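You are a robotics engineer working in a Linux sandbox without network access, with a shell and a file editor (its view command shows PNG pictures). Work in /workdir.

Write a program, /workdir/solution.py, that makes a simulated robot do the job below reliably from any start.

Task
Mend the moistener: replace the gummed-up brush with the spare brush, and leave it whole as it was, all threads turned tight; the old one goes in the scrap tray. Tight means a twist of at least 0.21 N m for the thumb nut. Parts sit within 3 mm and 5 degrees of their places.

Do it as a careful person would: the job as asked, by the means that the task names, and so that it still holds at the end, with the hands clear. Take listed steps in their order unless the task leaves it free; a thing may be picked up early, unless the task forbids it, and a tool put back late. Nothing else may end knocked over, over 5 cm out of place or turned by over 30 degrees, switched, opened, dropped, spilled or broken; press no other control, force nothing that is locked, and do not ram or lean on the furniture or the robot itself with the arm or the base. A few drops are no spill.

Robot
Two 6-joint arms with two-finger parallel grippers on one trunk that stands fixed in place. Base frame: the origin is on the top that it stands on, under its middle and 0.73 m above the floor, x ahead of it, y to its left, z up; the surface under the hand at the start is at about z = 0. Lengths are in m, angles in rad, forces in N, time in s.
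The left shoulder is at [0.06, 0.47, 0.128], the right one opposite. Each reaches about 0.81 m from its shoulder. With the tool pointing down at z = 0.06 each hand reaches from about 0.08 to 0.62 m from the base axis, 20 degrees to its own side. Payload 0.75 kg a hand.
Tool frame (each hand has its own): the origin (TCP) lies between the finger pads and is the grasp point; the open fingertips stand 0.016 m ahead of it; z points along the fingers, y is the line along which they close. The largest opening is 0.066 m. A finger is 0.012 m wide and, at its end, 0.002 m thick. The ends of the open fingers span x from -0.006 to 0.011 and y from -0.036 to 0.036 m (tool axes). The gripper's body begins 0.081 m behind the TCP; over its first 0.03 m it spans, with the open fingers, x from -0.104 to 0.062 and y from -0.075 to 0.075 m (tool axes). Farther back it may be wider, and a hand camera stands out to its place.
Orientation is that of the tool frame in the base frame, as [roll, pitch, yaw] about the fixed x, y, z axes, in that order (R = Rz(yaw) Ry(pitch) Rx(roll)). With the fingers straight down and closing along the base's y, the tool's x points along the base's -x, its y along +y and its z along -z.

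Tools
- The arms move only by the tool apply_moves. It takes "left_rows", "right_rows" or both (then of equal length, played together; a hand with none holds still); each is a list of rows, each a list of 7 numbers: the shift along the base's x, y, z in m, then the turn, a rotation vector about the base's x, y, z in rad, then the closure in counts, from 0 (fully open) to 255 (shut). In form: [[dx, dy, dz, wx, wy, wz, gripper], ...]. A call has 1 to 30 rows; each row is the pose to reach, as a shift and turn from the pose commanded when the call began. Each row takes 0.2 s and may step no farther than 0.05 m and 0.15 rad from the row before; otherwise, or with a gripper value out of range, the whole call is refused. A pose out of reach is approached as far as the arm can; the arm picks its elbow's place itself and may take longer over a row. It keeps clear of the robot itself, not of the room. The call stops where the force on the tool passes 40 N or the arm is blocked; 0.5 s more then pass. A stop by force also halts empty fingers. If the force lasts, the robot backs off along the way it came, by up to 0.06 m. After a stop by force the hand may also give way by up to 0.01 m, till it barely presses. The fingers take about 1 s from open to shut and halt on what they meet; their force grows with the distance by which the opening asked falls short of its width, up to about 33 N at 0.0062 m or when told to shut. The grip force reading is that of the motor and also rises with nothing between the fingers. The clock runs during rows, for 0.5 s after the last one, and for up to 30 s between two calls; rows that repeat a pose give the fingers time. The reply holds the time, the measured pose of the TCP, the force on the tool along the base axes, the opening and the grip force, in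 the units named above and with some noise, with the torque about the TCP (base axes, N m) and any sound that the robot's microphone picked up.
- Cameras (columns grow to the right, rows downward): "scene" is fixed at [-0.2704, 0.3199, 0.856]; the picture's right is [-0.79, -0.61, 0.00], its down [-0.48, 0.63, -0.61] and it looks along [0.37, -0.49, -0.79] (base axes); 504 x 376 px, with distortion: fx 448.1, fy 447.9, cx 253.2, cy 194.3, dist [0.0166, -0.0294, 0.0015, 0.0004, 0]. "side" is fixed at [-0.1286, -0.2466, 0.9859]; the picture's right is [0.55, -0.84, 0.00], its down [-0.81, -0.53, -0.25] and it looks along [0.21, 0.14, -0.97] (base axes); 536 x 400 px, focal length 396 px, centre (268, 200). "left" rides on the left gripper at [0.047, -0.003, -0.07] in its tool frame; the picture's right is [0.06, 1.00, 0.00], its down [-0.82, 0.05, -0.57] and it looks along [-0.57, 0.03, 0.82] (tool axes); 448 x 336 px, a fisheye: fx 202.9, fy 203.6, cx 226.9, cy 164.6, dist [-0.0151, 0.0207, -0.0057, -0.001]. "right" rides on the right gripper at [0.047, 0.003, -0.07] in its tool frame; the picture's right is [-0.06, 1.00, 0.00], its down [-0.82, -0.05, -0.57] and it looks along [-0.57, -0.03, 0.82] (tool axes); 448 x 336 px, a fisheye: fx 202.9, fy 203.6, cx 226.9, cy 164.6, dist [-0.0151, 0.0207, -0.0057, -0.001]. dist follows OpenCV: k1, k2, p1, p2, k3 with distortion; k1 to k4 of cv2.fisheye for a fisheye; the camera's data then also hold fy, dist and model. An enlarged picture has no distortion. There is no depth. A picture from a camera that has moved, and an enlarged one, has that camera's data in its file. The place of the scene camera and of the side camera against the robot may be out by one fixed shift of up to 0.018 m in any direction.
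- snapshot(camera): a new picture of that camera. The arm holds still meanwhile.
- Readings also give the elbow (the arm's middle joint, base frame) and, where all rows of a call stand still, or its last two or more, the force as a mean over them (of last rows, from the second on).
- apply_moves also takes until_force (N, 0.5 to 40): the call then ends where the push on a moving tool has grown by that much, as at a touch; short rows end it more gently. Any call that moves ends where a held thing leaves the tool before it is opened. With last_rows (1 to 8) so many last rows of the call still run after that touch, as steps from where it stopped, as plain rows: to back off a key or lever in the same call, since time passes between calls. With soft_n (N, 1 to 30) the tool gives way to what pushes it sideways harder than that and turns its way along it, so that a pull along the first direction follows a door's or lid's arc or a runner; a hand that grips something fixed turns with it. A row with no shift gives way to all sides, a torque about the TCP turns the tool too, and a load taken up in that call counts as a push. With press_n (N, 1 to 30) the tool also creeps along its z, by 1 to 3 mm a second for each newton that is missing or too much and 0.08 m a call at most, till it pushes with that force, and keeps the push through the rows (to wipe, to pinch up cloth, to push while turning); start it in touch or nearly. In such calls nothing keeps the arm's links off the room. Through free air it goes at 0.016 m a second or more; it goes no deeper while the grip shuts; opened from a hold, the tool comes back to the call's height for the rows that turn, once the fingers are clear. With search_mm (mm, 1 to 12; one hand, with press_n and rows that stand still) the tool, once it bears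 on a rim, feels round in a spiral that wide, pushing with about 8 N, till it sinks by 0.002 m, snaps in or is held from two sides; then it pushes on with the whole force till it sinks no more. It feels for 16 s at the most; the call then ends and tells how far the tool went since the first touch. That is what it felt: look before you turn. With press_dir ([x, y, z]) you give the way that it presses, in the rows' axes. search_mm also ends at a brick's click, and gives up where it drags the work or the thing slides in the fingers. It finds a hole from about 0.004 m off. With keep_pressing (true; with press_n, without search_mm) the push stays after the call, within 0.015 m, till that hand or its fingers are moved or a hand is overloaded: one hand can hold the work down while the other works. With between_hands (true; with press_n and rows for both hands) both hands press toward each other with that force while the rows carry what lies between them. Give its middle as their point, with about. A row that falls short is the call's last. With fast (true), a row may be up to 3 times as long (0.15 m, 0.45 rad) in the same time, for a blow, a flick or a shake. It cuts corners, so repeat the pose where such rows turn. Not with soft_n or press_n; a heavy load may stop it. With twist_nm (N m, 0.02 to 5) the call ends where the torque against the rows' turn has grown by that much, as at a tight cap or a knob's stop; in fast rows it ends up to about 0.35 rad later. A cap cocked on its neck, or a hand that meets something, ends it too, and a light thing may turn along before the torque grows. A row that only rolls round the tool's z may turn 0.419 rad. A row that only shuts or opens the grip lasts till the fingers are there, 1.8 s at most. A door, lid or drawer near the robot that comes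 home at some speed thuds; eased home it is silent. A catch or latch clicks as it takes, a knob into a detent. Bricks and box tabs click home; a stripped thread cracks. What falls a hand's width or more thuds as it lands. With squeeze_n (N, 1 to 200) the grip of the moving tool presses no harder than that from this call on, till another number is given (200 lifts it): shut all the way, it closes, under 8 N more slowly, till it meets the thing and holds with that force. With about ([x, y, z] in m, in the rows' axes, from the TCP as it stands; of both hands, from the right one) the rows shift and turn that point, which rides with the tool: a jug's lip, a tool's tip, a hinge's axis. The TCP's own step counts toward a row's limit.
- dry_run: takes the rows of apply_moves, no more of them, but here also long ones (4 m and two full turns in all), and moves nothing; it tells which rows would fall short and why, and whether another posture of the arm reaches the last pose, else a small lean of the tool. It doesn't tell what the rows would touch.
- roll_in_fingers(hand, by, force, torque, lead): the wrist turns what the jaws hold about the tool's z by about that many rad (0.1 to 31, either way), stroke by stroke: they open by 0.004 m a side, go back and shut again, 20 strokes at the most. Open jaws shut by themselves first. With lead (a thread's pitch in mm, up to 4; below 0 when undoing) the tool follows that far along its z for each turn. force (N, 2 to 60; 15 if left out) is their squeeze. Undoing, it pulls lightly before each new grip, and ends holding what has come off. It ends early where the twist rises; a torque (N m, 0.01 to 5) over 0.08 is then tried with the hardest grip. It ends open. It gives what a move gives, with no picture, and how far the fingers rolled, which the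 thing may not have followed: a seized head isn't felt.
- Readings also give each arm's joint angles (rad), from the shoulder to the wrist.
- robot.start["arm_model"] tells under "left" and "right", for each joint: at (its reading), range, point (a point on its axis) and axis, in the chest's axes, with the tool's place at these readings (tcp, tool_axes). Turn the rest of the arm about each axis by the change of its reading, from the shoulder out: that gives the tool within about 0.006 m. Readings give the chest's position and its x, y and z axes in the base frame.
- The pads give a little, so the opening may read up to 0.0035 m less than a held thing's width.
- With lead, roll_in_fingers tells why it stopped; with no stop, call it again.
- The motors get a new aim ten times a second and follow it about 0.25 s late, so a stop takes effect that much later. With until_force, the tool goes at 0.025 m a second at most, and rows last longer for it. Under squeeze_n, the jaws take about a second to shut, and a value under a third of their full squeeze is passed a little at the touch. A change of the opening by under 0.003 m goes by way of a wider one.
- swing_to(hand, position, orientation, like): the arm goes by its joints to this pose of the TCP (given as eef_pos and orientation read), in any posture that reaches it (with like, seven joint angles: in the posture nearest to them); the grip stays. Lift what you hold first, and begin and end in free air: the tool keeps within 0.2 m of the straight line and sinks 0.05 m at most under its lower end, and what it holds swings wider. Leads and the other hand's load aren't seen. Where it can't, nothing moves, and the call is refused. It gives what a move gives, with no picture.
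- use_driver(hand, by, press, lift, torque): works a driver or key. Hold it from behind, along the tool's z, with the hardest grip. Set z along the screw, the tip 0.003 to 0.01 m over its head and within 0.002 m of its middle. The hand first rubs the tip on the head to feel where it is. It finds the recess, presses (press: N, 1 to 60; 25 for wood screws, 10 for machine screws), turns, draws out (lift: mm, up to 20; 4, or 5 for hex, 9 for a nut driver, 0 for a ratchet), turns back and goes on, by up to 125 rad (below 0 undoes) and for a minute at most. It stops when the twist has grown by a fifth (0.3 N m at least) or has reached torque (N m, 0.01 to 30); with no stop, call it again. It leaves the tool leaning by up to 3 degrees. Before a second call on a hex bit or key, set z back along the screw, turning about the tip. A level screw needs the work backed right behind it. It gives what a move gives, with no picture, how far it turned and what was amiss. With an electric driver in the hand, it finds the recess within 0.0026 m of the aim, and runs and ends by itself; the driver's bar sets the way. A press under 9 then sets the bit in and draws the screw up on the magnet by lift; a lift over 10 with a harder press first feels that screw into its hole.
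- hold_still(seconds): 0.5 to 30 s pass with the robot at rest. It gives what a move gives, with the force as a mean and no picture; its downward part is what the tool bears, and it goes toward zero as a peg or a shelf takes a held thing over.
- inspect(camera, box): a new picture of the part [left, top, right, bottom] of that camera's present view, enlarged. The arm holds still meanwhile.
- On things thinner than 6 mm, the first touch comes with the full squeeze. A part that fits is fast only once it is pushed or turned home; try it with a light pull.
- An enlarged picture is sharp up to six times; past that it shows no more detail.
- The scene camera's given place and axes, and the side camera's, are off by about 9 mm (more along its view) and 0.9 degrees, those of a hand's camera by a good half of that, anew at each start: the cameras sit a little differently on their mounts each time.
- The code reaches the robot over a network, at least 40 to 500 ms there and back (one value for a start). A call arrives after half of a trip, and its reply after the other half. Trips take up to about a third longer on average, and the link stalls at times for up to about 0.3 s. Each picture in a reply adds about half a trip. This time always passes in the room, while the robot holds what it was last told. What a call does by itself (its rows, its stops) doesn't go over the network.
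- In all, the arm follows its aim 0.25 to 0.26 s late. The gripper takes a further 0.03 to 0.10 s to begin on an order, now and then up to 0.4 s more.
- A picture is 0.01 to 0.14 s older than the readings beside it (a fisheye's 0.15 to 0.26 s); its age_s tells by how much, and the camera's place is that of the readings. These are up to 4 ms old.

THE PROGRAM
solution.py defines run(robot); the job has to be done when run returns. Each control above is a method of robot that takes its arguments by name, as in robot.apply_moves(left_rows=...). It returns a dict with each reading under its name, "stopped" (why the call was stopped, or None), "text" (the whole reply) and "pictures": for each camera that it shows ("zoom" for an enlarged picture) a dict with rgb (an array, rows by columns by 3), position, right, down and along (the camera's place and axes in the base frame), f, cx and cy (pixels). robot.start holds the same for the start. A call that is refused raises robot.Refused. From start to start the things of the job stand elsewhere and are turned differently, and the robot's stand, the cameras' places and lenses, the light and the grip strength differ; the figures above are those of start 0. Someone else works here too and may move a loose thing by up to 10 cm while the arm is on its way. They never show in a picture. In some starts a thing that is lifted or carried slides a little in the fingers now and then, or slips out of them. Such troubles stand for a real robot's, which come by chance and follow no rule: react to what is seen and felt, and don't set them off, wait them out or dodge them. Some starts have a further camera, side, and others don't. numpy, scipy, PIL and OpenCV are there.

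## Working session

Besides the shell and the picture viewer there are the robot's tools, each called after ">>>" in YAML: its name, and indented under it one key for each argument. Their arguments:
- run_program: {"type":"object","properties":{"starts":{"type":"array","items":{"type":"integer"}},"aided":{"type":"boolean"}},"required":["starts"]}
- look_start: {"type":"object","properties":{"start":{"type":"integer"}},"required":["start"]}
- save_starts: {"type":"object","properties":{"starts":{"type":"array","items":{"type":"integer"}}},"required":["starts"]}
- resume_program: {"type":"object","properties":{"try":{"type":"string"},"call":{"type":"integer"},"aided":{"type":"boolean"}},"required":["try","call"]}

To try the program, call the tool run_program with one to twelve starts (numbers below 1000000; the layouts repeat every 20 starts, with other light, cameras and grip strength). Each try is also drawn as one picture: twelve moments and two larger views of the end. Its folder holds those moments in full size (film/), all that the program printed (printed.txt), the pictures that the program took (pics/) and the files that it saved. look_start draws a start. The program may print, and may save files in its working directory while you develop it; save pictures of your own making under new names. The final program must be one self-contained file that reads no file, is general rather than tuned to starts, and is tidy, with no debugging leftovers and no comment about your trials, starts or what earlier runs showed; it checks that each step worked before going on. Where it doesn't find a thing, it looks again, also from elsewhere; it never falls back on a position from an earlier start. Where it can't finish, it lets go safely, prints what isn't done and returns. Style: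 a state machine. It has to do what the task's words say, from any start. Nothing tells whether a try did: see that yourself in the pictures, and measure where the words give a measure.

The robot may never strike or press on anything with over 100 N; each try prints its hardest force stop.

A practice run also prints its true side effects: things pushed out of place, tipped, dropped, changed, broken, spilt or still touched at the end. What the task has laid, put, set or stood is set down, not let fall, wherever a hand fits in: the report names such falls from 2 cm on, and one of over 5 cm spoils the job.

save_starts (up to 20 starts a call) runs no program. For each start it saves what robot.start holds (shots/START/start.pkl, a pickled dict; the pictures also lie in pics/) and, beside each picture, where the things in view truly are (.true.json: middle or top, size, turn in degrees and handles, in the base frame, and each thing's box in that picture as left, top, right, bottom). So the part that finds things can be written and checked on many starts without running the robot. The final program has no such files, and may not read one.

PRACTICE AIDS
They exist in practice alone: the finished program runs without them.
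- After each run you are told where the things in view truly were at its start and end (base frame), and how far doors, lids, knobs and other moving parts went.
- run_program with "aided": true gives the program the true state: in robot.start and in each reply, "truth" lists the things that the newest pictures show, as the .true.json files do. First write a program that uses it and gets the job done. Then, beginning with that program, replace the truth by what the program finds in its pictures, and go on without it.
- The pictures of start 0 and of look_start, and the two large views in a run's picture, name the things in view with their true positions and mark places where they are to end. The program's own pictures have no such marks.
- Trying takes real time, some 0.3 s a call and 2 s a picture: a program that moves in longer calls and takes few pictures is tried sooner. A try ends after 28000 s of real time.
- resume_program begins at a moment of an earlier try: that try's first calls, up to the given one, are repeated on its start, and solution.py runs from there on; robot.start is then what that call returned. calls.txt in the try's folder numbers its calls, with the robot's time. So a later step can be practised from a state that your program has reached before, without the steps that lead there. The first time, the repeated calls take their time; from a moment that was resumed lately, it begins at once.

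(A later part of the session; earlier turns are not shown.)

```bash
cd /workdir && ls && ls src runs && cat mk.sh devrun.py && wc -l src/*.py && cat src/geom.py src/vision.py
```

```text
__pycache__
an1.py
an2.py
an3.py
an4.py
common.py
dev.py
devrun.py
dims.py
dims2.py
exp1.py
exp2.py
exp3.py
exp4.py
exp5.py
exp6.py
exp7.py
exp8.py
fing.py
fing2.py
mk.sh
mont.py
pics
reach.py
resume.pkl
runs
shots
showlog.py
solution.py
src
start0
thunt.py
tools_list.py
runs:
002_start9
003_start2
004_start2
005_start2
006_start1
006_start13
006_start19
007_start2
008_start2
009_start2
010_start2
011_start2
012_start2

src:
arm.py
devlog.py
find.py
fit.py
geom.py
job.py
models.py
vision.py
#!/bin/bash
cd /workdir; cat src/geom.py src/vision.py src/fit.py src/models.py src/arm.py src/devlog.py "$@" > solution.py; python3 -m py_compile solution.py; date

def run(robot):
    robot = Logged(robot)
    if 'arm_model' in robot.start and robot.start['t'] < 1:
        job, state = Job(robot), 'survey'
    else:
        state, job = restore(robot)
    while state:
        checkpoint(robot, state, job)
        state = getattr(job, state)()
        if 'truth' in robot.start:
            print('   TRUTH', [(t['name'][:6], t['centre'], t['yaw'], t['tilt']) for t in robot.snapshot(camera='scene')['truth'] if t['name'][:4] in ('thum', 'keep', 'gumm', 'spar')])
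  189 src/arm.py
   43 src/devlog.py
   49 src/find.py
  239 src/fit.py
   89 src/geom.py
  325 src/job.py
   80 src/models.py
   57 src/vision.py
 1071 total
import numpy as np
import cv2
from scipy import ndimage
from scipy.spatial.transform import Rotation

# ---------------------------------------------------------------- geometry

def rot(vector):
    return cv2.Rodrigues(np.asarray(vector, float))[0]


def rotvec(matrix):
    return Rotation.from_matrix(matrix[:3, :3]).as_rotvec()


def frame(position=(0, 0, 0), rotation=None):
    T = np.eye(4)
    T[:3, 3] = position
    if rotation is not None:
        T[:3, :3] = rotation
    return T


def inv(T):
    return frame(-T[:3, :3].T @ T[:3, 3], T[:3, :3].T)


def apply(T, points):
    return np.asarray(points, float) @ T[:3, :3].T + T[:3, 3]


def unit(v):
    v = np.asarray(v, float)
    return v / np.maximum(np.linalg.norm(v, axis=-1, keepdims=True), 1e-12)


def yawed(angle):
    return rot([0, 0, angle])


def pointing_down(yaw):
    """Tool axes with the fingers down and the hand camera looking toward the heading yaw."""
    return yawed(yaw) @ np.diag([-1.0, 1.0, -1.0])


def difference(A, B):
    """Shift and turn, in the common axes, that lead from pose B to pose A."""
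    return np.r_[A[:3, 3] - B[:3, 3], rotvec(A[:3, :3] @ B[:3, :3].T)]


def moved(T, step):
    return frame(T[:3, 3] + step[:3], rot(step[3:]) @ T[:3, :3])


class Chain:
    """Kinematics of one arm, from the robot's own description."""
    JOINTS = [0, 1, 3, 4, 5, 6]

    def __init__(self, model, chest):
        pick = lambda key: np.array(model[key], float)[self.JOINTS]
        self.at, self.range = pick('at'), pick('range')
        self.points = apply(chest, pick('point'))
        self.axes = unit(pick('axis') @ chest[:3, :3].T)
        axes = Rotation.from_matrix(np.array(model['tool_axes']).T).as_matrix()
        self.home = chest @ frame(model['tcp'], axes)

    def forward(self, q, jacobian=False):
        T, lines = np.eye(4), []
        for point, axis, angle in zip(self.points, self.axes, q - self.at):
            lines.append((apply(T, point), T[:3, :3] @ axis))
            R = rot(axis * angle)
            T = T @ frame(point - R @ point, R)
        T = T @ self.home
        if not jacobian:
            return T
        return T, np.array([np.r_[np.cross(a, T[:3, 3] - p), a] for p, a in lines]).T

    def inverse(self, T, q):
        """Joint angles near q for the pose T, and whether they reach it."""
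        q = np.array(q, float)
        for _ in range(60):
            now, J = self.forward(q, True)
            error = difference(T, now)
            if np.abs(error).max() < 1e-6:
                return q, True
            step = J.T @ np.linalg.solve(J @ J.T + 1e-6 * np.eye(6), error)
            step *= min(1.0, 0.3 / max(np.abs(step).max(), 1e-9))
            q = np.clip(q + step, self.range[:, 0], self.range[:, 1])
        return q, False

# ---------------------------------------------------------------- cameras

class View:
    """One picture with its lens; pose is the camera's place in the base frame, as reported unless it is known better."""

    def __init__(self, picture, pose=None):
        self.rgb = np.asarray(picture['rgb'])
        self.height, self.width = self.rgb.shape[:2]
        axes = np.array([picture['right'], picture['down'], picture['along']], float).T
        self.pose = frame(picture['position'], Rotation.from_matrix(axes).as_matrix()) if pose is None else pose
        self.focal = np.array([picture['f'], picture.get('fy', picture['f'])], float)
        self.centre = np.array([picture['cx'], picture['cy']], float)
        self.fisheye = picture.get('model') == 'fisheye'
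        self.dist = np.array(picture.get('dist', [0.0] * 5), float)
        self.log = np.log(self.rgb.astype(np.float32) + 16.0)

    def project(self, points):
        """Pixels of points given in the camera's axes."""
        x, y, z = np.moveaxis(np.asarray(points, float), -1, 0)
        k = self.dist
        if self.fisheye:
            radius = np.maximum(np.hypot(x, y), 1e-12)
            a = np.arctan2(radius, z)
            scale = a * (1 + k[0] * a ** 2 + k[1] * a ** 4 + k[2] * a ** 6 + k[3] * a ** 8) / radius
            u, v = x * scale, y * scale
        else:
            z = np.maximum(z, 1e-4)
            x, y = x / z, y / z
            r2 = np.minimum(x * x + y * y, 1.5)
            scale = 1 + k[0] * r2 + k[1] * r2 ** 2 + k[4] * r2 ** 3
            u = x * scale + 2 * k[2] * x * y + k[3] * (r2 + 2 * x * x)
            v = y * scale + k[2] * (r2 + 2 * y * y) + 2 * k[3] * x * y
        return np.stack([u, v], -1) * self.focal + self.centre

    def rays(self, pixels):
        """Unit rays, in the camera's axes, through pixels."""
        pixels = np.asarray(pixels, float)
        plain = (pixels - self.centre) / self.focal
        for _ in range(6):
            angle = np.maximum(np.linalg.norm(plain, axis=-1, keepdims=True), 1e-9)
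            if self.fisheye:
                rays = np.concatenate([plain / angle * np.sin(angle), np.cos(angle)], -1)
            else:
                rays = unit(np.concatenate([plain, np.ones_like(angle)], -1))
            plain = plain + (pixels - self.project(rays)) / self.focal
        return rays

    def shows(self, pixels, margin=2.0):
        inside = (pixels > margin).all(-1) & (pixels < np.array([self.width, self.height]) - 1 - margin).all(-1)
        if self.fisheye:
            inside &= np.linalg.norm((pixels - self.centre) / self.focal, axis=-1) < 1.08
        return inside

    def sample(self, image, pixels):
        pixels = np.asarray(pixels, np.float32)
        return cv2.remap(image, pixels[..., 0], pixels[..., 1], cv2.INTER_LINEAR, borderMode=cv2.BORDER_REPLICATE)
```

```bash
cd /workdir && cat src/fit.py src/models.py
```

```text
# ---------------------------------------------------------------- fitting solid models to edges

# Usual colour of each material, and how far its brightness may stray from it (in log units).
MATERIALS = {
    'bench': ((140, 140, 137), 0.25), 'blue': ((22, 36, 76), 0.3), 'steel': ((150, 150, 150), 1.0),
    'ferrule': ((105, 105, 103), 0.6), 'yellow': ((170, 130, 15), 0.4), 'red': ((165, 42, 34), 0.3),
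    'brass': ((85, 68, 16), 0.4), 'cream': ((160, 145, 108), 0.5), 'gum': ((58, 34, 20), 0.4),
    'black': ((28, 29, 31), 0.3), 'white': ((165, 163, 155), 0.5), 'bore': ((55, 10, 8), 0.3),
    'hidden': ((0, 0, 0), 0.0)}
MATERIAL = {name: index for index, name in enumerate(MATERIALS)}
TONES = np.log(np.array([colour for colour, _ in MATERIALS.values()], float) + 16.0)
STRAY = np.array([stray for _, stray in MATERIALS.values()])


class Solid:
    """A convex solid between two outlines with equally many corners; trust weighs its edges."""

    def __init__(self, lower, upper, material, trust=1.0):
        count = len(lower)
        self.corners = np.vstack([lower, upper])
        self.material, self.trust = MATERIAL[material], trust
        ring, after = np.arange(count), (np.arange(count) + 1) % count
        self.edges = np.vstack([np.c_[ring, after], np.c_[ring, after] + count, np.c_[ring, ring + count]])
        faces = [ring, ring + count] + [[a, b, b + count, a + count] for a, b in zip(ring, after)]
        planes = []
        for face in faces:
            points = self.corners[face]
            middle = points.mean(0)
            normal = unit(np.cross(points - middle, np.roll(points, -1, 0) - middle).sum(0))
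            normal *= np.sign(normal @ (middle - self.corners.mean(0)))
            planes.append(np.r_[normal, (self.corners @ normal).max()])
        self.planes = np.array(planes)
        self.middle = self.corners.mean(0)
        self.radius = np.linalg.norm(self.corners - self.middle, axis=1).max()

    def depth(self, origin, rays):
        """Distance along each ray to the solid; inf where the ray misses it."""
        result = np.full(len(rays), np.inf)
        offset = self.middle - origin
        near = np.flatnonzero(offset @ offset - (rays @ offset) ** 2 < self.radius ** 2)
        if len(near):
            rate = rays[near] @ self.planes[:, :3].T
            rate[np.abs(rate) < 1e-12] = 1e-12
            reach = (self.planes[:, 3] - self.planes[:, :3] @ origin) / rate
            enter = np.where(rate < 0, reach, -np.inf).max(1)
            leave = np.where(rate > 0, reach, np.inf).min(1)
            result[near] = np.where((enter < leave) & (enter > 0), enter, np.inf)
        return result


def prism(outline, bottom, top, material, trust=1.0, at=(0, 0)):
    outline = np.asarray(outline, float) + at
    level = np.ones((len(outline), 1))
    return Solid(np.hstack([outline, level * bottom]), np.hstack([outline, level * top]), material, trust)


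def oblong(half_x, half_y, radius=0.0):
    if not radius:
        return np.array([[half_x, half_y], [-half_x, half_y], [-half_x, -half_y], [half_x, -half_y]])
    arcs = []
    for quarter, centre in enumerate(oblong(half_x - radius, half_y - radius)):
        angles = (quarter + np.linspace(0, 1, 4)) * np.pi / 2
        arcs.append(centre + radius * np.c_[np.cos(angles), np.sin(angles)])
    return np.vstack(arcs)


def disc(radius, corners=16):
    angles = np.arange(corners) * 2 * np.pi / corners
    return radius * np.c_[np.cos(angles), np.sin(angles)]


def cast(scene, rays):
    """Depth, material and trust of what each ray meets first; scene lists (solids, pose in the camera)."""
    depth, material, trust = np.full(len(rays), np.inf), np.zeros(len(rays), int), np.ones(len(rays))
    for solids, pose in scene:
        origin, local = inv(pose)[:3, 3], rays @ pose[:3, :3]
        for solid in solids:
            reach = solid.depth(origin, local)
            nearer = reach < depth
            depth[nearer], material[nearer], trust[nearer] = reach[nearer], solid.material, solid.trust
    return depth, material, trust


class Outline:
    """The points of a body's edges that a view should show, with the colour step expected at each."""

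    def __init__(self, view, solids, pose, others=(), spacing=5.0):
        self.view = view
        first = np.vstack([s.corners[s.edges[:, 0]] for s in solids])
        second = np.vstack([s.corners[s.edges[:, 1]] for s in solids])
        trust = np.concatenate([np.full(len(s.edges), s.trust) for s in solids])
        ends = [np.clip(view.project(apply(pose, p)), -300, 800) for p in (first, second)]
        length = np.linalg.norm(ends[0] - ends[1], axis=1)
        counts = np.where((trust > 0) & (length > 1.5), np.clip(length / spacing, 1, 80), 0).astype(int)
        edge = np.repeat(np.arange(len(counts)), counts)
        share = (np.arange(len(edge)) - np.repeat(np.cumsum(counts) - counts, counts) + 0.5) / counts[edge]
        self.edge, self.share, self.weight = edge, share, trust[edge]
        self.along = unit(second - first)[edge]
        self.points = first[edge] + (second - first)[edge] * share[:, None]
        self.step = np.zeros((len(edge), 3))
        self.stray = np.zeros(len(edge))
        seen = apply(pose, self.points)
        self.keep(view.shows(view.project(seen), 3) & (seen[:, 2] > 0.01))
        if not len(self.points):
            return
        pixels, normals = self.place(pose)
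        scene = [(solids, pose)] + list(others)
        seen = apply(pose, self.points)
        distance = np.linalg.norm(seen, axis=1)
        rays = np.vstack([unit(seen), view.rays(pixels + 0.7 * normals), view.rays(pixels - 0.7 * normals)])
        depth, material, _ = (a.reshape(3, -1) for a in cast(scene, rays))
        self.step = TONES[material[1]] - TONES[material[2]]
        self.stray = np.hypot(STRAY[material[1]], STRAY[material[2]])
        self.keep((depth[0] > distance - 0.0006) & (material[1] != material[2])
                  & (material[1:] != MATERIAL['hidden']).all(0))

    def keep(self, which):
        for name in ('edge', 'share', 'weight', 'along', 'points', 'step', 'stray'):
            setattr(self, name, getattr(self, name)[which])

    def place(self, pose):
        pixels = self.view.project(apply(pose, self.points))
        tangent = unit(self.view.project(apply(pose, self.points + 1e-4 * self.along)) - pixels)
        return pixels, np.c_[-tangent[:, 1], tangent[:, 0]]

    def likeness(self, steps):
        """How well colour steps, shaped (points, places, 3), match the expected ones: 0 to 1."""
        light, want_light = steps.mean(-1), self.step.mean(-1)[:, None]
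        want_hue = self.step - want_light
        hue_size = np.linalg.norm(want_hue, axis=1)[:, None]
        hue = np.einsum('npc,nc->np', steps, unit(want_hue))
        sure = np.clip(np.abs(want_light) / (1.3 * self.stray[:, None] + 1e-6), 0, 1)
        light = sure * light * np.sign(want_light) + (1 - sure) * np.abs(light)
        hue_share = np.clip(hue_size / 0.7, 0, 1)
        strength = np.maximum((1 - 0.6 * hue_share) * light + 1.3 * hue_share * hue, 0)
        return strength / (strength + 0.25)

    def profiles(self, pose, reach, pitch=0.5):
        pixels, normals = self.place(pose)
        half = int(round(reach / pitch)) + 3
        offsets = np.arange(-half, half + 1) * pitch
        spots = pixels[:, None] + offsets[None, :, None] * normals[:, None]
        sideways = np.c_[normals[:, 1], -normals[:, 0]][:, None]
        colours = sum(self.view.sample(self.view.log, spots + k * sideways) for k in (-1.2, 0, 1.2)) / 3
        steps = (colours[:, 4:-2] + colours[:, 5:-1] + colours[:, 6:]
                 - colours[:, 2:-4] - colours[:, 1:-5] - colours[:, :-6]) / 3
        return pixels, normals, offsets[3:-3], self.likeness(steps)

    def match(self, pose, reach):
        """Best edge within reach of each point: its pixel, the normal there and its strength."""
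        pixels, normals, offsets, likeness = self.profiles(pose, reach + 0.5)
        before, here, after = likeness[:, :-2], likeness[:, 1:-1], likeness[:, 2:]
        merit = np.where((here >= before) & (here > after), here, 0) * np.exp(-0.5 * (offsets[1:-1] / reach) ** 2)
        best = merit.argmax(1)
        rows = np.arange(len(best))
        a, b, c = before[rows, best], here[rows, best], after[rows, best]
        shift = offsets[best + 1] + 0.5 * np.clip(0.5 * (a - c) / np.minimum(a - 2 * b + c, -1e-9), -0.5, 0.5)
        return pixels + shift[:, None] * normals, normals, np.where(merit[rows, best] > 0, b, 0)

    def agreement(self, pose):
        """Share of the outline that has a fitting edge right on it."""
        if len(self.points) < 8:
            return 0.0
        found, normals, strength = self.match(pose, 2.5)
        miss = ((found - self.place(pose)[0]) * normals).sum(1)
        return float(np.average(np.clip(strength / 0.35, 0, 1) * np.exp(-0.5 * (miss / 1.0) ** 2), weights=self.weight))


def nudged(pose, step, pivot):
    """The pose after a shift and a turn about pivot, all given in the body's own axes."""
    turn = rot(step[3:])
    return pose @ frame(step[:3] + pivot - turn @ pivot, turn)


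def refine(views, solids, start, others, doubt, reaches=(6, 4, 2.5, 2), prior=None, pivot=(0, 0, 0)):
    """Pose of a body, in a camera that took all the views, that lays its outline on the pictures' edges.

    others(pose) lists what else is in sight; doubt is the spread of the prior along the body's axes.
    Returns the pose and the share of the outline that agrees with the pictures."""
    pivot, doubt = np.asarray(pivot, float), np.asarray(doubt, float)
    prior = start if prior is None else prior
    offset = inv(prior) @ start
    step = np.r_[apply(offset, pivot) - pivot, rotvec(offset)]
    pose = start
    for reach in reaches:
        outlines = [Outline(view, solids, pose, others(pose)) for view in views]
        outlines = [outline for outline in outlines if len(outline.points) >= 8]
        if not outlines:
            return pose, 0.0
        for _ in range(2):
            matches = [outline.match(pose, reach) for outline in outlines]
            base = np.concatenate([o.weight * np.clip(m[2] / 0.5, 0, 1) ** 2 for o, m in zip(outlines, matches)])

            def misses(trial):
                place = nudged(prior, trial, pivot)
                return np.concatenate([((o.view.project(apply(place, o.points)) - m[0]) * m[1]).sum(1)
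                                       for o, m in zip(outlines, matches)])
            now = misses(step)
            J = np.array([(misses(step + 1e-5 * e) - now) / 1e-5 for e in np.eye(6)]).T
            change = np.zeros(6)
            for scale in (0.6, 0.4, 0.3, 0.25):
                weight = 0.5 * base / (1 + ((now + J @ change) / (scale * reach)) ** 2) ** 2
                change = -np.linalg.solve((J.T * weight) @ J + np.diag(doubt ** -2),
                                          (J.T * weight) @ now + step / doubt ** 2)
            step = step + change
            pose = nudged(prior, step, pivot)
    return pose, float(np.average([o.agreement(pose) for o in outlines], weights=[o.weight.sum() for o in outlines]))


def seek(view, solids, start, span, turns, count=3, pivot=(0, 0, 0)):
    """The likeliest poses of a body that may be shifted by span across the view and turned about its z."""
    pivot = np.asarray(pivot, float)
    centre = apply(start, pivot)
    distance = np.linalg.norm(centre)
    across = unit(np.cross(centre, [0.0, 1.0, 0.0]))
    upward = unit(np.cross(centre, across))
    scale = np.linalg.norm(view.project(centre + 1e-3 * across) - view.project(centre)) / 1e-3
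    pitch = max(2.5 / scale, span / 16)
    gap = 0.8 * pitch * scale
    line = np.arange(-span, span + pitch / 2, pitch)
    swings = [rot((a * across + b * upward) / distance) for a in line for b in line]
    soft = cv2.GaussianBlur(view.log, (0, 0), gap / 2.5)
    found = []
    for turn in turns:
        pose = nudged(start, np.array([0, 0, 0, 0, 0, turn]), pivot)
        outline = Outline(view, solids, pose, [], spacing=max(4.0, 2 * gap))
        if len(outline.points) < 8:
            continue
        outline.keep(np.arange(len(outline.points)) % (1 + len(outline.points) // 250) == 0)
        normals = outline.place(pose)[1][:, None]
        pixels = view.project(np.einsum('kij,nj->nki', np.array(swings), apply(pose, outline.points)))
        steps = view.sample(soft, pixels + gap * normals) - view.sample(soft, pixels - gap * normals)
        score = outline.weight @ (outline.likeness(steps) * view.shows(pixels)) / outline.weight.sum()
        grid = score.reshape(len(line), len(line))
        for index in np.flatnonzero(grid == ndimage.maximum_filter(grid, 5)):
            found.append((score[index], frame(rotation=swings[index]) @ pose))
    found.sort(key=lambda item: -item[0])
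    return [pose for _, pose in found[:count]]

# ---------------------------------------------------------------- the parts (m); y runs from the nut to the tab

STUD_Y, PIN_Y, TAB_Y, PITCH_X = -0.076, 0.080, 0.053, 0.032
PLATE_Z, NUT_Z, POCKET_Z, STAND_Z, FLOOR_Z = 0.038, 0.042, 0.008, 0.006, 0.004
THREAD, LEAD = 0.008, 0.00125                                # the nut's travel on its stud, in all and for each turn
TIP, PAD_X, OPENING = 0.016, 0.003, 0.066                    # fingertips and pad middle from the TCP; widest opening


def basin(half_x, half_y, height, wall, material):
    solids = [prism(oblong(half_x, half_y), 0.0, FLOOR_Z, material)]
    for side in (1, -1):
        solids += [prism(oblong(wall / 2, half_y), 0.0, height, material, at=(side * (half_x - wall / 2), 0)),
                   prism(oblong(half_x, wall / 2), 0.0, height, material, at=(0, side * (half_y - wall / 2)))]
    return solids


def tub():
    solids = basin(0.056, 0.092, 0.033, 0.0037, 'blue') + [prism(oblong(0.0523, 0.046), FLOOR_Z, 0.03, 'white')]
    solids += [prism(oblong(0.01, 0.038), 0.029, 0.0301, 'ferrule', 0.5, (k * PITCH_X, 0)) for k in (-1, 0, 1)]
    for y, post, top in ((STUD_Y, 0.0106, 0.0592), (PIN_Y, 0.0075, 0.0485)):
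        solids += [prism(disc(post), FLOOR_Z, PLATE_Z, 'steel', 0.3, (0, y)), prism(disc(0.004), PLATE_Z, top, 'ferrule', 0.7, (0, y))]
    return solids


def plate():
    slot_x, slot_y = 0.0078, 0.0322
    end = np.vstack([oblong(0.05, 0.092, 0.0075)[:8], [[-0.05, slot_y], [0.05, slot_y]]])
    borders = [-0.05] + [k * PITCH_X + side * slot_x for k in (-1, 0, 1) for side in (-1, 1)] + [0.05]
    solids = [prism(side * end, 0.0, 0.004, 'steel') for side in (1, -1)]
    solids += [prism(oblong((b - a) / 2, slot_y), 0.0, 0.004, 'steel', at=((a + b) / 2, 0)) for a, b in zip(borders[::2], borders[1::2])]
    solids += [prism(disc(0.0052), 0.003, 0.0041, 'ferrule', 0.5, (0, y)) for y in (STUD_Y, PIN_Y)]
    return solids + [prism(oblong(0.0233, 0.0058), 0.004, 0.0345, 'yellow', at=(0, TAB_Y))]


def nut(corners):
    knob = disc(0.014 if corners == 12 else 0.0137, corners) @ yawed(np.pi / 12)[:2, :2]
    return [prism(disc(0.0082), 0.0, 0.0127, 'brass', 0.5), prism(knob, 0.0127, 0.0247, 'red'),
            prism(disc(0.0043, 12), 0.024, 0.0248, 'bore', 0.5)]


def brush(bristles):
    return [prism(oblong(0.008, 0.036), 0.0, 0.0297, 'black'),
            prism(oblong(0.0064, 0.0307), 0.0297, 0.05, 'ferrule'),
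            prism(oblong(0.005, 0.03), 0.05, 0.0687, bristles, 0.3)]


TUB, PLATE, ROUND_NUT, NUT = tub(), plate(), nut(24), nut(12)
CLEAN_BRUSH, GUMMED_BRUSH = brush('cream'), brush('gum')
STAND = [prism(oblong(0.026, 0.05, 0.0037), 0.0, 0.02, 'black')]
TRAY = basin(0.06, 0.075, 0.04, 0.003, 'red')


def placed(solids, pose):
    """Copies of solids, moved to a pose."""
    copies = []
    for solid in solids:
        lower, upper = np.split(apply(pose, solid.corners), 2)
        copies.append(Solid(lower, upper, list(MATERIALS)[solid.material], solid.trust))
    return copies


def finger_pair(width, sections, material):
    """Both fingers, lofted through sections of (z, least x, most x, inner y, outer y)."""
    solids = []
    for side in (1, -1):
        rings = [np.array([[x, side * (width / 2 + y), z] for x, y in ((x0, y0), (x1, y0), (x1, y1), (x0, y1))])
                 for z, x0, x1, y0, y1 in sections]
        solids += [Solid(a, b, material) for a, b in zip(rings, rings[1:])]
    return solids


def fingertips(width):
    return finger_pair(width, [(TIP, -0.0015, 0.0087, -0.0003, 0.0006), (-0.025, -0.0163, 0.0175, 0.0039, 0.0175)], 'black')


def finger_mask(width):
    """The fingers, a little too large, as things that hide what lies behind them."""
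    return finger_pair(width, [(TIP + 0.001, -0.0023, 0.0097, -0.001, 0.0015), (-0.025, -0.0173, 0.0187, 0.003, 0.02),
                               (-0.03, -0.0193, 0.0217, 0.003, 0.05), (-0.081, -0.0423, 0.0247, 0.006, 0.075)], 'hidden')
```

```bash
cd /workdir && cat src/arm.py src/find.py src/devlog.py
```

```text
# ---------------------------------------------------------------- one arm

class Setback(Exception):
    """A step did not work and may be tried again."""


class Dropped(Exception):
    """What a hand held has left it."""


class Arm:
    """An arm that is steered by where its hand truly is: the readings plus joint offsets learnt from its camera."""
    SAG = np.array([0.0, -0.014, -0.011, 0.0, -0.001, 0.0])        # command minus reading, friction aside
    PLAY = np.array([0.002, 0.019, 0.006, 0.002, 0.002, 0.002])    # how far a moving joint trails its command
    STICK = np.array([0.005, 0.030, 0.016, 0.007, 0.010, 0.008])   # the most that a resting joint does

    def __init__(self, robot, name):
        start = robot.start
        self.robot, self.name = robot, name
        self.chain = Chain(start['arm_model'][name], frame(start['chest position'], np.array(start['chest axes']).T))
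        self.joints = self.chain.at.copy()
        self.offset = np.zeros(6)
        self.trail = np.zeros(6)
        self.command = self.joints + self.SAG
        self.closure = 0
        self.least_width = 0.0                                     # under this, the hand has lost its load
        self.read(start)
        self.lens = View(start['pictures'][name])
        self.mount = inv(self.chain.forward(self.joints)) @ self.lens.pose

    def read(self, reply):
        name = self.name
        turn = Rotation.from_euler('xyz', reply[name + '_orientation']).as_matrix()
        guess = np.array(reply[name + '_joint angles'])[Chain.JOINTS]
        joints, found = self.chain.inverse(frame(reply[name + '_eef_pos'], turn), guess)
        self.joints = joints if found and np.abs(joints - guess).max() < 0.02 else guess
        self.width = reply[name + '_gripper_width']
        self.force = np.array(reply.get(name + '_mean force', reply[name + '_force']))
        self.reply = reply

    @property
    def pose(self):
        return self.chain.forward(self.joints + self.offset)

    @property
    def camera(self):
        return self.pose @ self.mount

    def correct(self, camera):
        """Learn the joint offsets from the camera's true pose."""
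        pose = camera @ inv(self.mount)
        for _ in range(4):
            now, J = self.chain.forward(self.joints + self.offset, True)
            J, error = J * np.array([1, 1, 1, 0.1, 0.1, 0.1])[:, None], difference(pose, now) * [1, 1, 1, 0.1, 0.1, 0.1]
            self.offset = self.offset + np.linalg.solve(J.T @ J + 2e-5 * np.eye(6), J.T @ error)

    def solve(self, pose, near=None):
        """Readings at which the hand truly has the pose, and whether it can be reached."""
        joints, found = self.chain.inverse(pose, (self.joints if near is None else near) + self.offset)
        return joints - self.offset, found

    def posture(self, pose):
        """Readings at which the hand has the pose, with the wrist rolled either way; None if there are none."""
        for roll in (self.joints[5], 0.0, -2.0, 2.0):
            joints, found = self.solve(pose, np.r_[self.joints[:5], roll])
            if found:
                return joints
        return None

    def play(self, rows, push=False, sliding=None, **options):
        """Send rows and keep track of the commanded pose. With push, a joint that lags is taken to press on something."""
        reply = self.robot.apply_moves(**{self.name + '_rows': [[*map(float, row), self.closure] for row in rows]}, **options)
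        joints, command, origin = self.joints, self.command, self.chain.forward(self.command)
        for row in rows:
            command = self.chain.inverse(moved(origin, np.asarray(row)), command)[0]
        self.read(reply)
        self.trail = self.trail + (command - self.command) - (self.joints - joints)
        self.command = command
        if sliding is not None:
            self.trail = np.where((self.joints - joints) * np.sign(sliding) > 0.0015, sliding, self.trail)
        if reply['stopped']:
            self.trail = np.zeros(6)
            self.command = self.joints + self.SAG
        elif not push:
            self.trail = np.clip(self.trail, -self.PLAY, self.PLAY)
            self.command = self.joints + self.SAG + np.clip(command - self.joints - self.SAG, -self.STICK, self.STICK)
        if self.width < self.least_width:
            self.least_width = 0.0
            raise Dropped()
        return reply

    def follow(self, poses, **options):
        """Play one row for each pose, leading each joint by what its friction will take."""
        origin = self.chain.forward(self.command)
        rows, joints, trail = [], self.joints, self.trail
        for pose in poses:
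            goal = self.solve(pose, joints)[0]
            trail = np.clip(trail + (goal - joints) * self.PLAY / 0.002, -self.PLAY, self.PLAY)
            joints = goal
            rows.append(difference(self.chain.forward(self.command + goal - self.joints + trail - self.trail), origin))
        return self.play(self.within_limits(rows), sliding=trail, **options)

    def roll(self, angle, rise=0.0, stride=0.4, **options):
        """Turn the wrist about the tool's own axis, counterclockwise seen from above, after a shift upward."""
        axis = -self.chain.forward(self.command)[:3, 2]
        count = int(np.ceil(abs(angle) / stride))
        rows = [np.r_[0, 0, rise, axis * angle * k / count] for k in range(0 if rise else 1, count + 1)]
        return self.play(rows + rows[-1:], **options)

    @staticmethod
    def within_limits(rows):
        limited, last = [], np.zeros(6)
        for row in rows:
            step = row - last
            parts = int(np.ceil(max(np.linalg.norm(step[:3]) / 0.045, np.linalg.norm(step[3:]) / 0.14, 1e-9)))
            limited += [last + step * (k + 1) / parts for k in range(parts)]
            last = row
        return limited

    def line(self, goal, stride=0.025, **options):
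        """Go straight to a pose, by stride metres a row."""
        start = self.pose
        step = difference(goal, start)
        count = int(np.ceil(max(np.linalg.norm(step[:3]) / stride, np.linalg.norm(step[3:]) / 0.11, 1e-9)))
        return self.trace([moved(start, step * (k + 1) / count) for k in range(count)], **options)

    def travel(self, goal, stride=0.03):
        """Go straight to a pose while the wrist turns the way that its joints allow."""
        start, joints = self.pose, self.posture(goal)
        if joints is None:
            raise Setback(f'a place is out of the {self.name} hand\'s reach')
        shift, turn = goal[:3, 3] - start[:3, 3], joints - self.joints
        count = int(np.ceil(max(np.linalg.norm(shift) / stride, np.abs(turn).sum() / 0.2, np.abs(turn).max() / 0.11, 1e-9)))
        return self.trace([frame(start[:3, 3] + share * shift, self.chain.forward(self.joints + self.offset + share * turn)[:3, :3])
                           for share in np.arange(1, count + 1) / count])

    def trace(self, poses, **options):
        for first in range(0, len(poses), 14):
            reply = self.follow(poses[first:first + 14], **options)
            if reply['stopped']:
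                break
        return reply

    def miss(self, goal, point=(0, 0, TIP)):
        """How far a point of the hand is from its goal, sideways and in height, and how far the hand is turned."""
        error = apply(goal, point) - apply(self.pose, point)
        return np.linalg.norm(error[:2]), abs(error[2]), np.linalg.norm(difference(goal, self.pose)[3:])

    def settle(self, goal, within=(0.0006, 0.0015, 0.01), point=(0, 0, TIP), tries=8):
        for _ in range(tries):
            if (np.array(self.miss(goal, point)) < within).all():
                return True
            self.line(goal, 0.012)
        return bool((np.array(self.miss(goal, point)) < within).all())

    def grip(self, width, rows=1, **options):
        self.closure = int(np.clip(round(255 * (1 - width / OPENING)), 0, 255))
        self.play([np.zeros(6)] * rows, push=True, **options)
        return self.width

    def snapshot(self):
        return View(self.robot.snapshot(camera=self.name)['pictures'][self.name], self.camera)

    def zoom(self, points, widest=0.8):
        """An enlarged picture round points given in the camera's axes."""
        points = np.asarray(points)
        flat = np.clip(points[:, :2] / np.maximum(points[:, 2:], 1e-3), -widest, widest)
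        low, high = flat.min(0), flat.max(0)
        half = np.maximum(0.58 * (high - low), 0.1)
        corners = np.c_[[(low + high) / 2 - half, (low + high) / 2 + half], [1, 1]]
        pixels = np.clip(self.lens.project(corners), 0, [self.lens.width - 1, self.lens.height - 1])
        box = [int(round(value)) for value in pixels.ravel()]
        return View(self.robot.inspect(camera=self.name, box=box)['pictures']['zoom'], self.camera)

    def fingers(self):
        return finger_mask(self.width), inv(self.mount)

    def calibrate(self):
        """Find where the camera sits on its mount, from the open fingertips."""
        tips = apply(inv(self.mount), [[x, y, TIP] for x in (-0.02, 0.02) for y in (-0.055, 0.055)])
        views = [self.snapshot(), self.zoom(tips)]
        solids = fingertips(OPENING)
        fits = [refine(views[:1], solids, frame([0, 0, depth]) @ pose, lambda _: [], [0.005] * 3 + [0.004] * 3, (8, 5, 3), inv(self.mount))
                for pose in seek(views[0], solids, inv(self.mount), 0.012, [0.0], 1) for depth in (-0.007, 0.0, 0.007)]
        pose, agreement = refine(views, solids, max(fits, key=lambda fit: fit[1])[0], lambda _: [],
                                 [0.005] * 3 + [0.003] * 3, (4, 3, 2), inv(self.mount))
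        self.mount = inv(pose)
        return agreement

# ---------------------------------------------------------------- finding things by their colours

def colours(view):
    """Hue and brightness of each pixel against the bench's, and which pixels show anything."""
    grid = np.stack(np.meshgrid(np.arange(view.width), np.arange(view.height)), -1).astype(float)
    valid = view.shows(grid, 0)
    log = cv2.GaussianBlur(view.log, (0, 0), 0.8)
    light = log.mean(-1)
    hue = log - light[..., None]
    bright = valid & (light > np.percentile(light[valid], 55))
    return hue - np.median(hue[bright], 0), light - np.median(light[bright]), valid


def patches(view, material):
    """Middle and area, in pixels, of each patch that has a material's colour."""
    hue, light, valid = colours(view)
    if material == 'black':
        mask = (light < -0.75) & (np.linalg.norm(hue, axis=-1) < 0.22)
    else:
        tone = TONES[MATERIAL[material]]
        want = tone - tone.mean()
        along = hue @ unit(want)
        share = along / np.linalg.norm(want)
        mask = (share > 0.5) & (share < 2.2) & (along > 0.93 * np.linalg.norm(hue, axis=-1))
    mask = cv2.morphologyEx((mask & valid).astype(np.uint8), cv2.MORPH_CLOSE, np.ones((3, 3), np.uint8))
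    _, _, stats, middles = cv2.connectedComponentsWithStats(mask)
    return [(middle, area) for middle, area in zip(middles[1:], stats[1:, cv2.CC_STAT_AREA]) if area >= 6]


def hunt(view, solids, marks, rests, turns, scene, allowed):
    """Poses, best first and each with its agreement, at which a view seems to show a body lying in one of its rests.

    A mark is a material of the body, the point where it is, and the least and most of it in sight (m^2)."""
    origin, to_camera, found = view.pose[:3, 3], inv(view.pose), []
    for material, point, least, most in marks:
        for middle, area in patches(view, material):
            ray = view.pose[:3, :3] @ view.rays(middle)
            for rest in rests:
                mark = apply(rest, point)
                distance = (mark[2] - origin[2]) / min(ray[2], -0.05)
                place = origin + distance * ray
                if not allowed(place) or not least < area * (distance / view.focal[0]) ** 2 < most:
                    continue
                lying = placed(solids, rest)
                for start in seek(view, lying, to_camera @ frame(place - mark), 0.35 * np.sqrt(most), turns, 2, mark):
                    pose, agreement = refine([view], lying, start, lambda _: scene, [0.02] * 3 + [0.08, 0.08, 0.1], (4, 3, 2), pivot=mark)
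                    found.append((view.pose @ pose @ rest, agreement))
    return sorted(found, key=lambda item: -item[1])

import pickle, time, os
np.set_printoptions(precision=4, suppress=True, linewidth=220)
class Logged:
    def __init__(s, robot):
        s._r = robot; s.start = robot.start; s.Refused = robot.Refused; s.n = 0
        s._f = open('log.pkl', 'wb'); s.note('start', {}, robot.start)
    def note(s, name, k, r):
        r = dict(r)
        if s.n and r.get('pictures'):
            r['pictures'] = {c: {a: b for a, b in p.items() if a != 'rgb'} for c, p in r['pictures'].items()}
        pickle.dump((name, k, r), s._f); s._f.flush()
    def __getattr__(s, name):
        def call(**k):
            r = getattr(s._r, name)(**k); s.n += 1; s.note(name, k, r); return r
        return call
def freeze(x, memo):
    if isinstance(x, Logged): return ('@robot',)
    if type(x).__name__ in globals() and hasattr(x, '__dict__') and isinstance(globals()[type(x).__name__], type) and type(x).__module__ == Logged.__module__:
        if id(x) in memo: return ('@ref', id(x))
        memo.add(id(x))
        return ('@obj', type(x).__name__, id(x), {k: freeze(v, memo) for k, v in x.__dict__.items() if k not in ('log',)})
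    if isinstance(x, dict): return {k: freeze(v, memo) for k, v in x.items() if k != 'pictures'}
    if isinstance(x, list): return [freeze(v, memo) for v in x]
    if isinstance(x, tuple): return ('@tuple', [freeze(v, memo) for v in x])
    return x
def thaw(x, robot, memo):
    if isinstance(x, tuple):
        if x[0] == '@robot': return robot
        if x[0] == '@ref': return memo[x[1]]
        if x[0] == '@tuple': return tuple(thaw(v, robot, memo) for v in x[1])
        o = memo[x[2]] = object.__new__(globals()[x[1]])
        o.__dict__.update({k: thaw(v, robot, memo) for k, v in x[3].items()}); return o
    if isinstance(x, dict): return {k: thaw(v, robot, memo) for k, v in x.items()}
    if isinstance(x, list): return [thaw(v, robot, memo) for v in x]
    return x
def checkpoint(robot, name, things):
    pickle.dump((robot.n, name, freeze(things, set())), open('cp_%03d_%s.pkl' % (robot.n, name), 'wb'))
    print('== checkpoint', robot.n, name)
def restore(robot):
    n, name, things = pickle.load(open('/workdir/resume.pkl', 'rb'))
    robot.n = n
    return name, thaw(things, robot, {})
```

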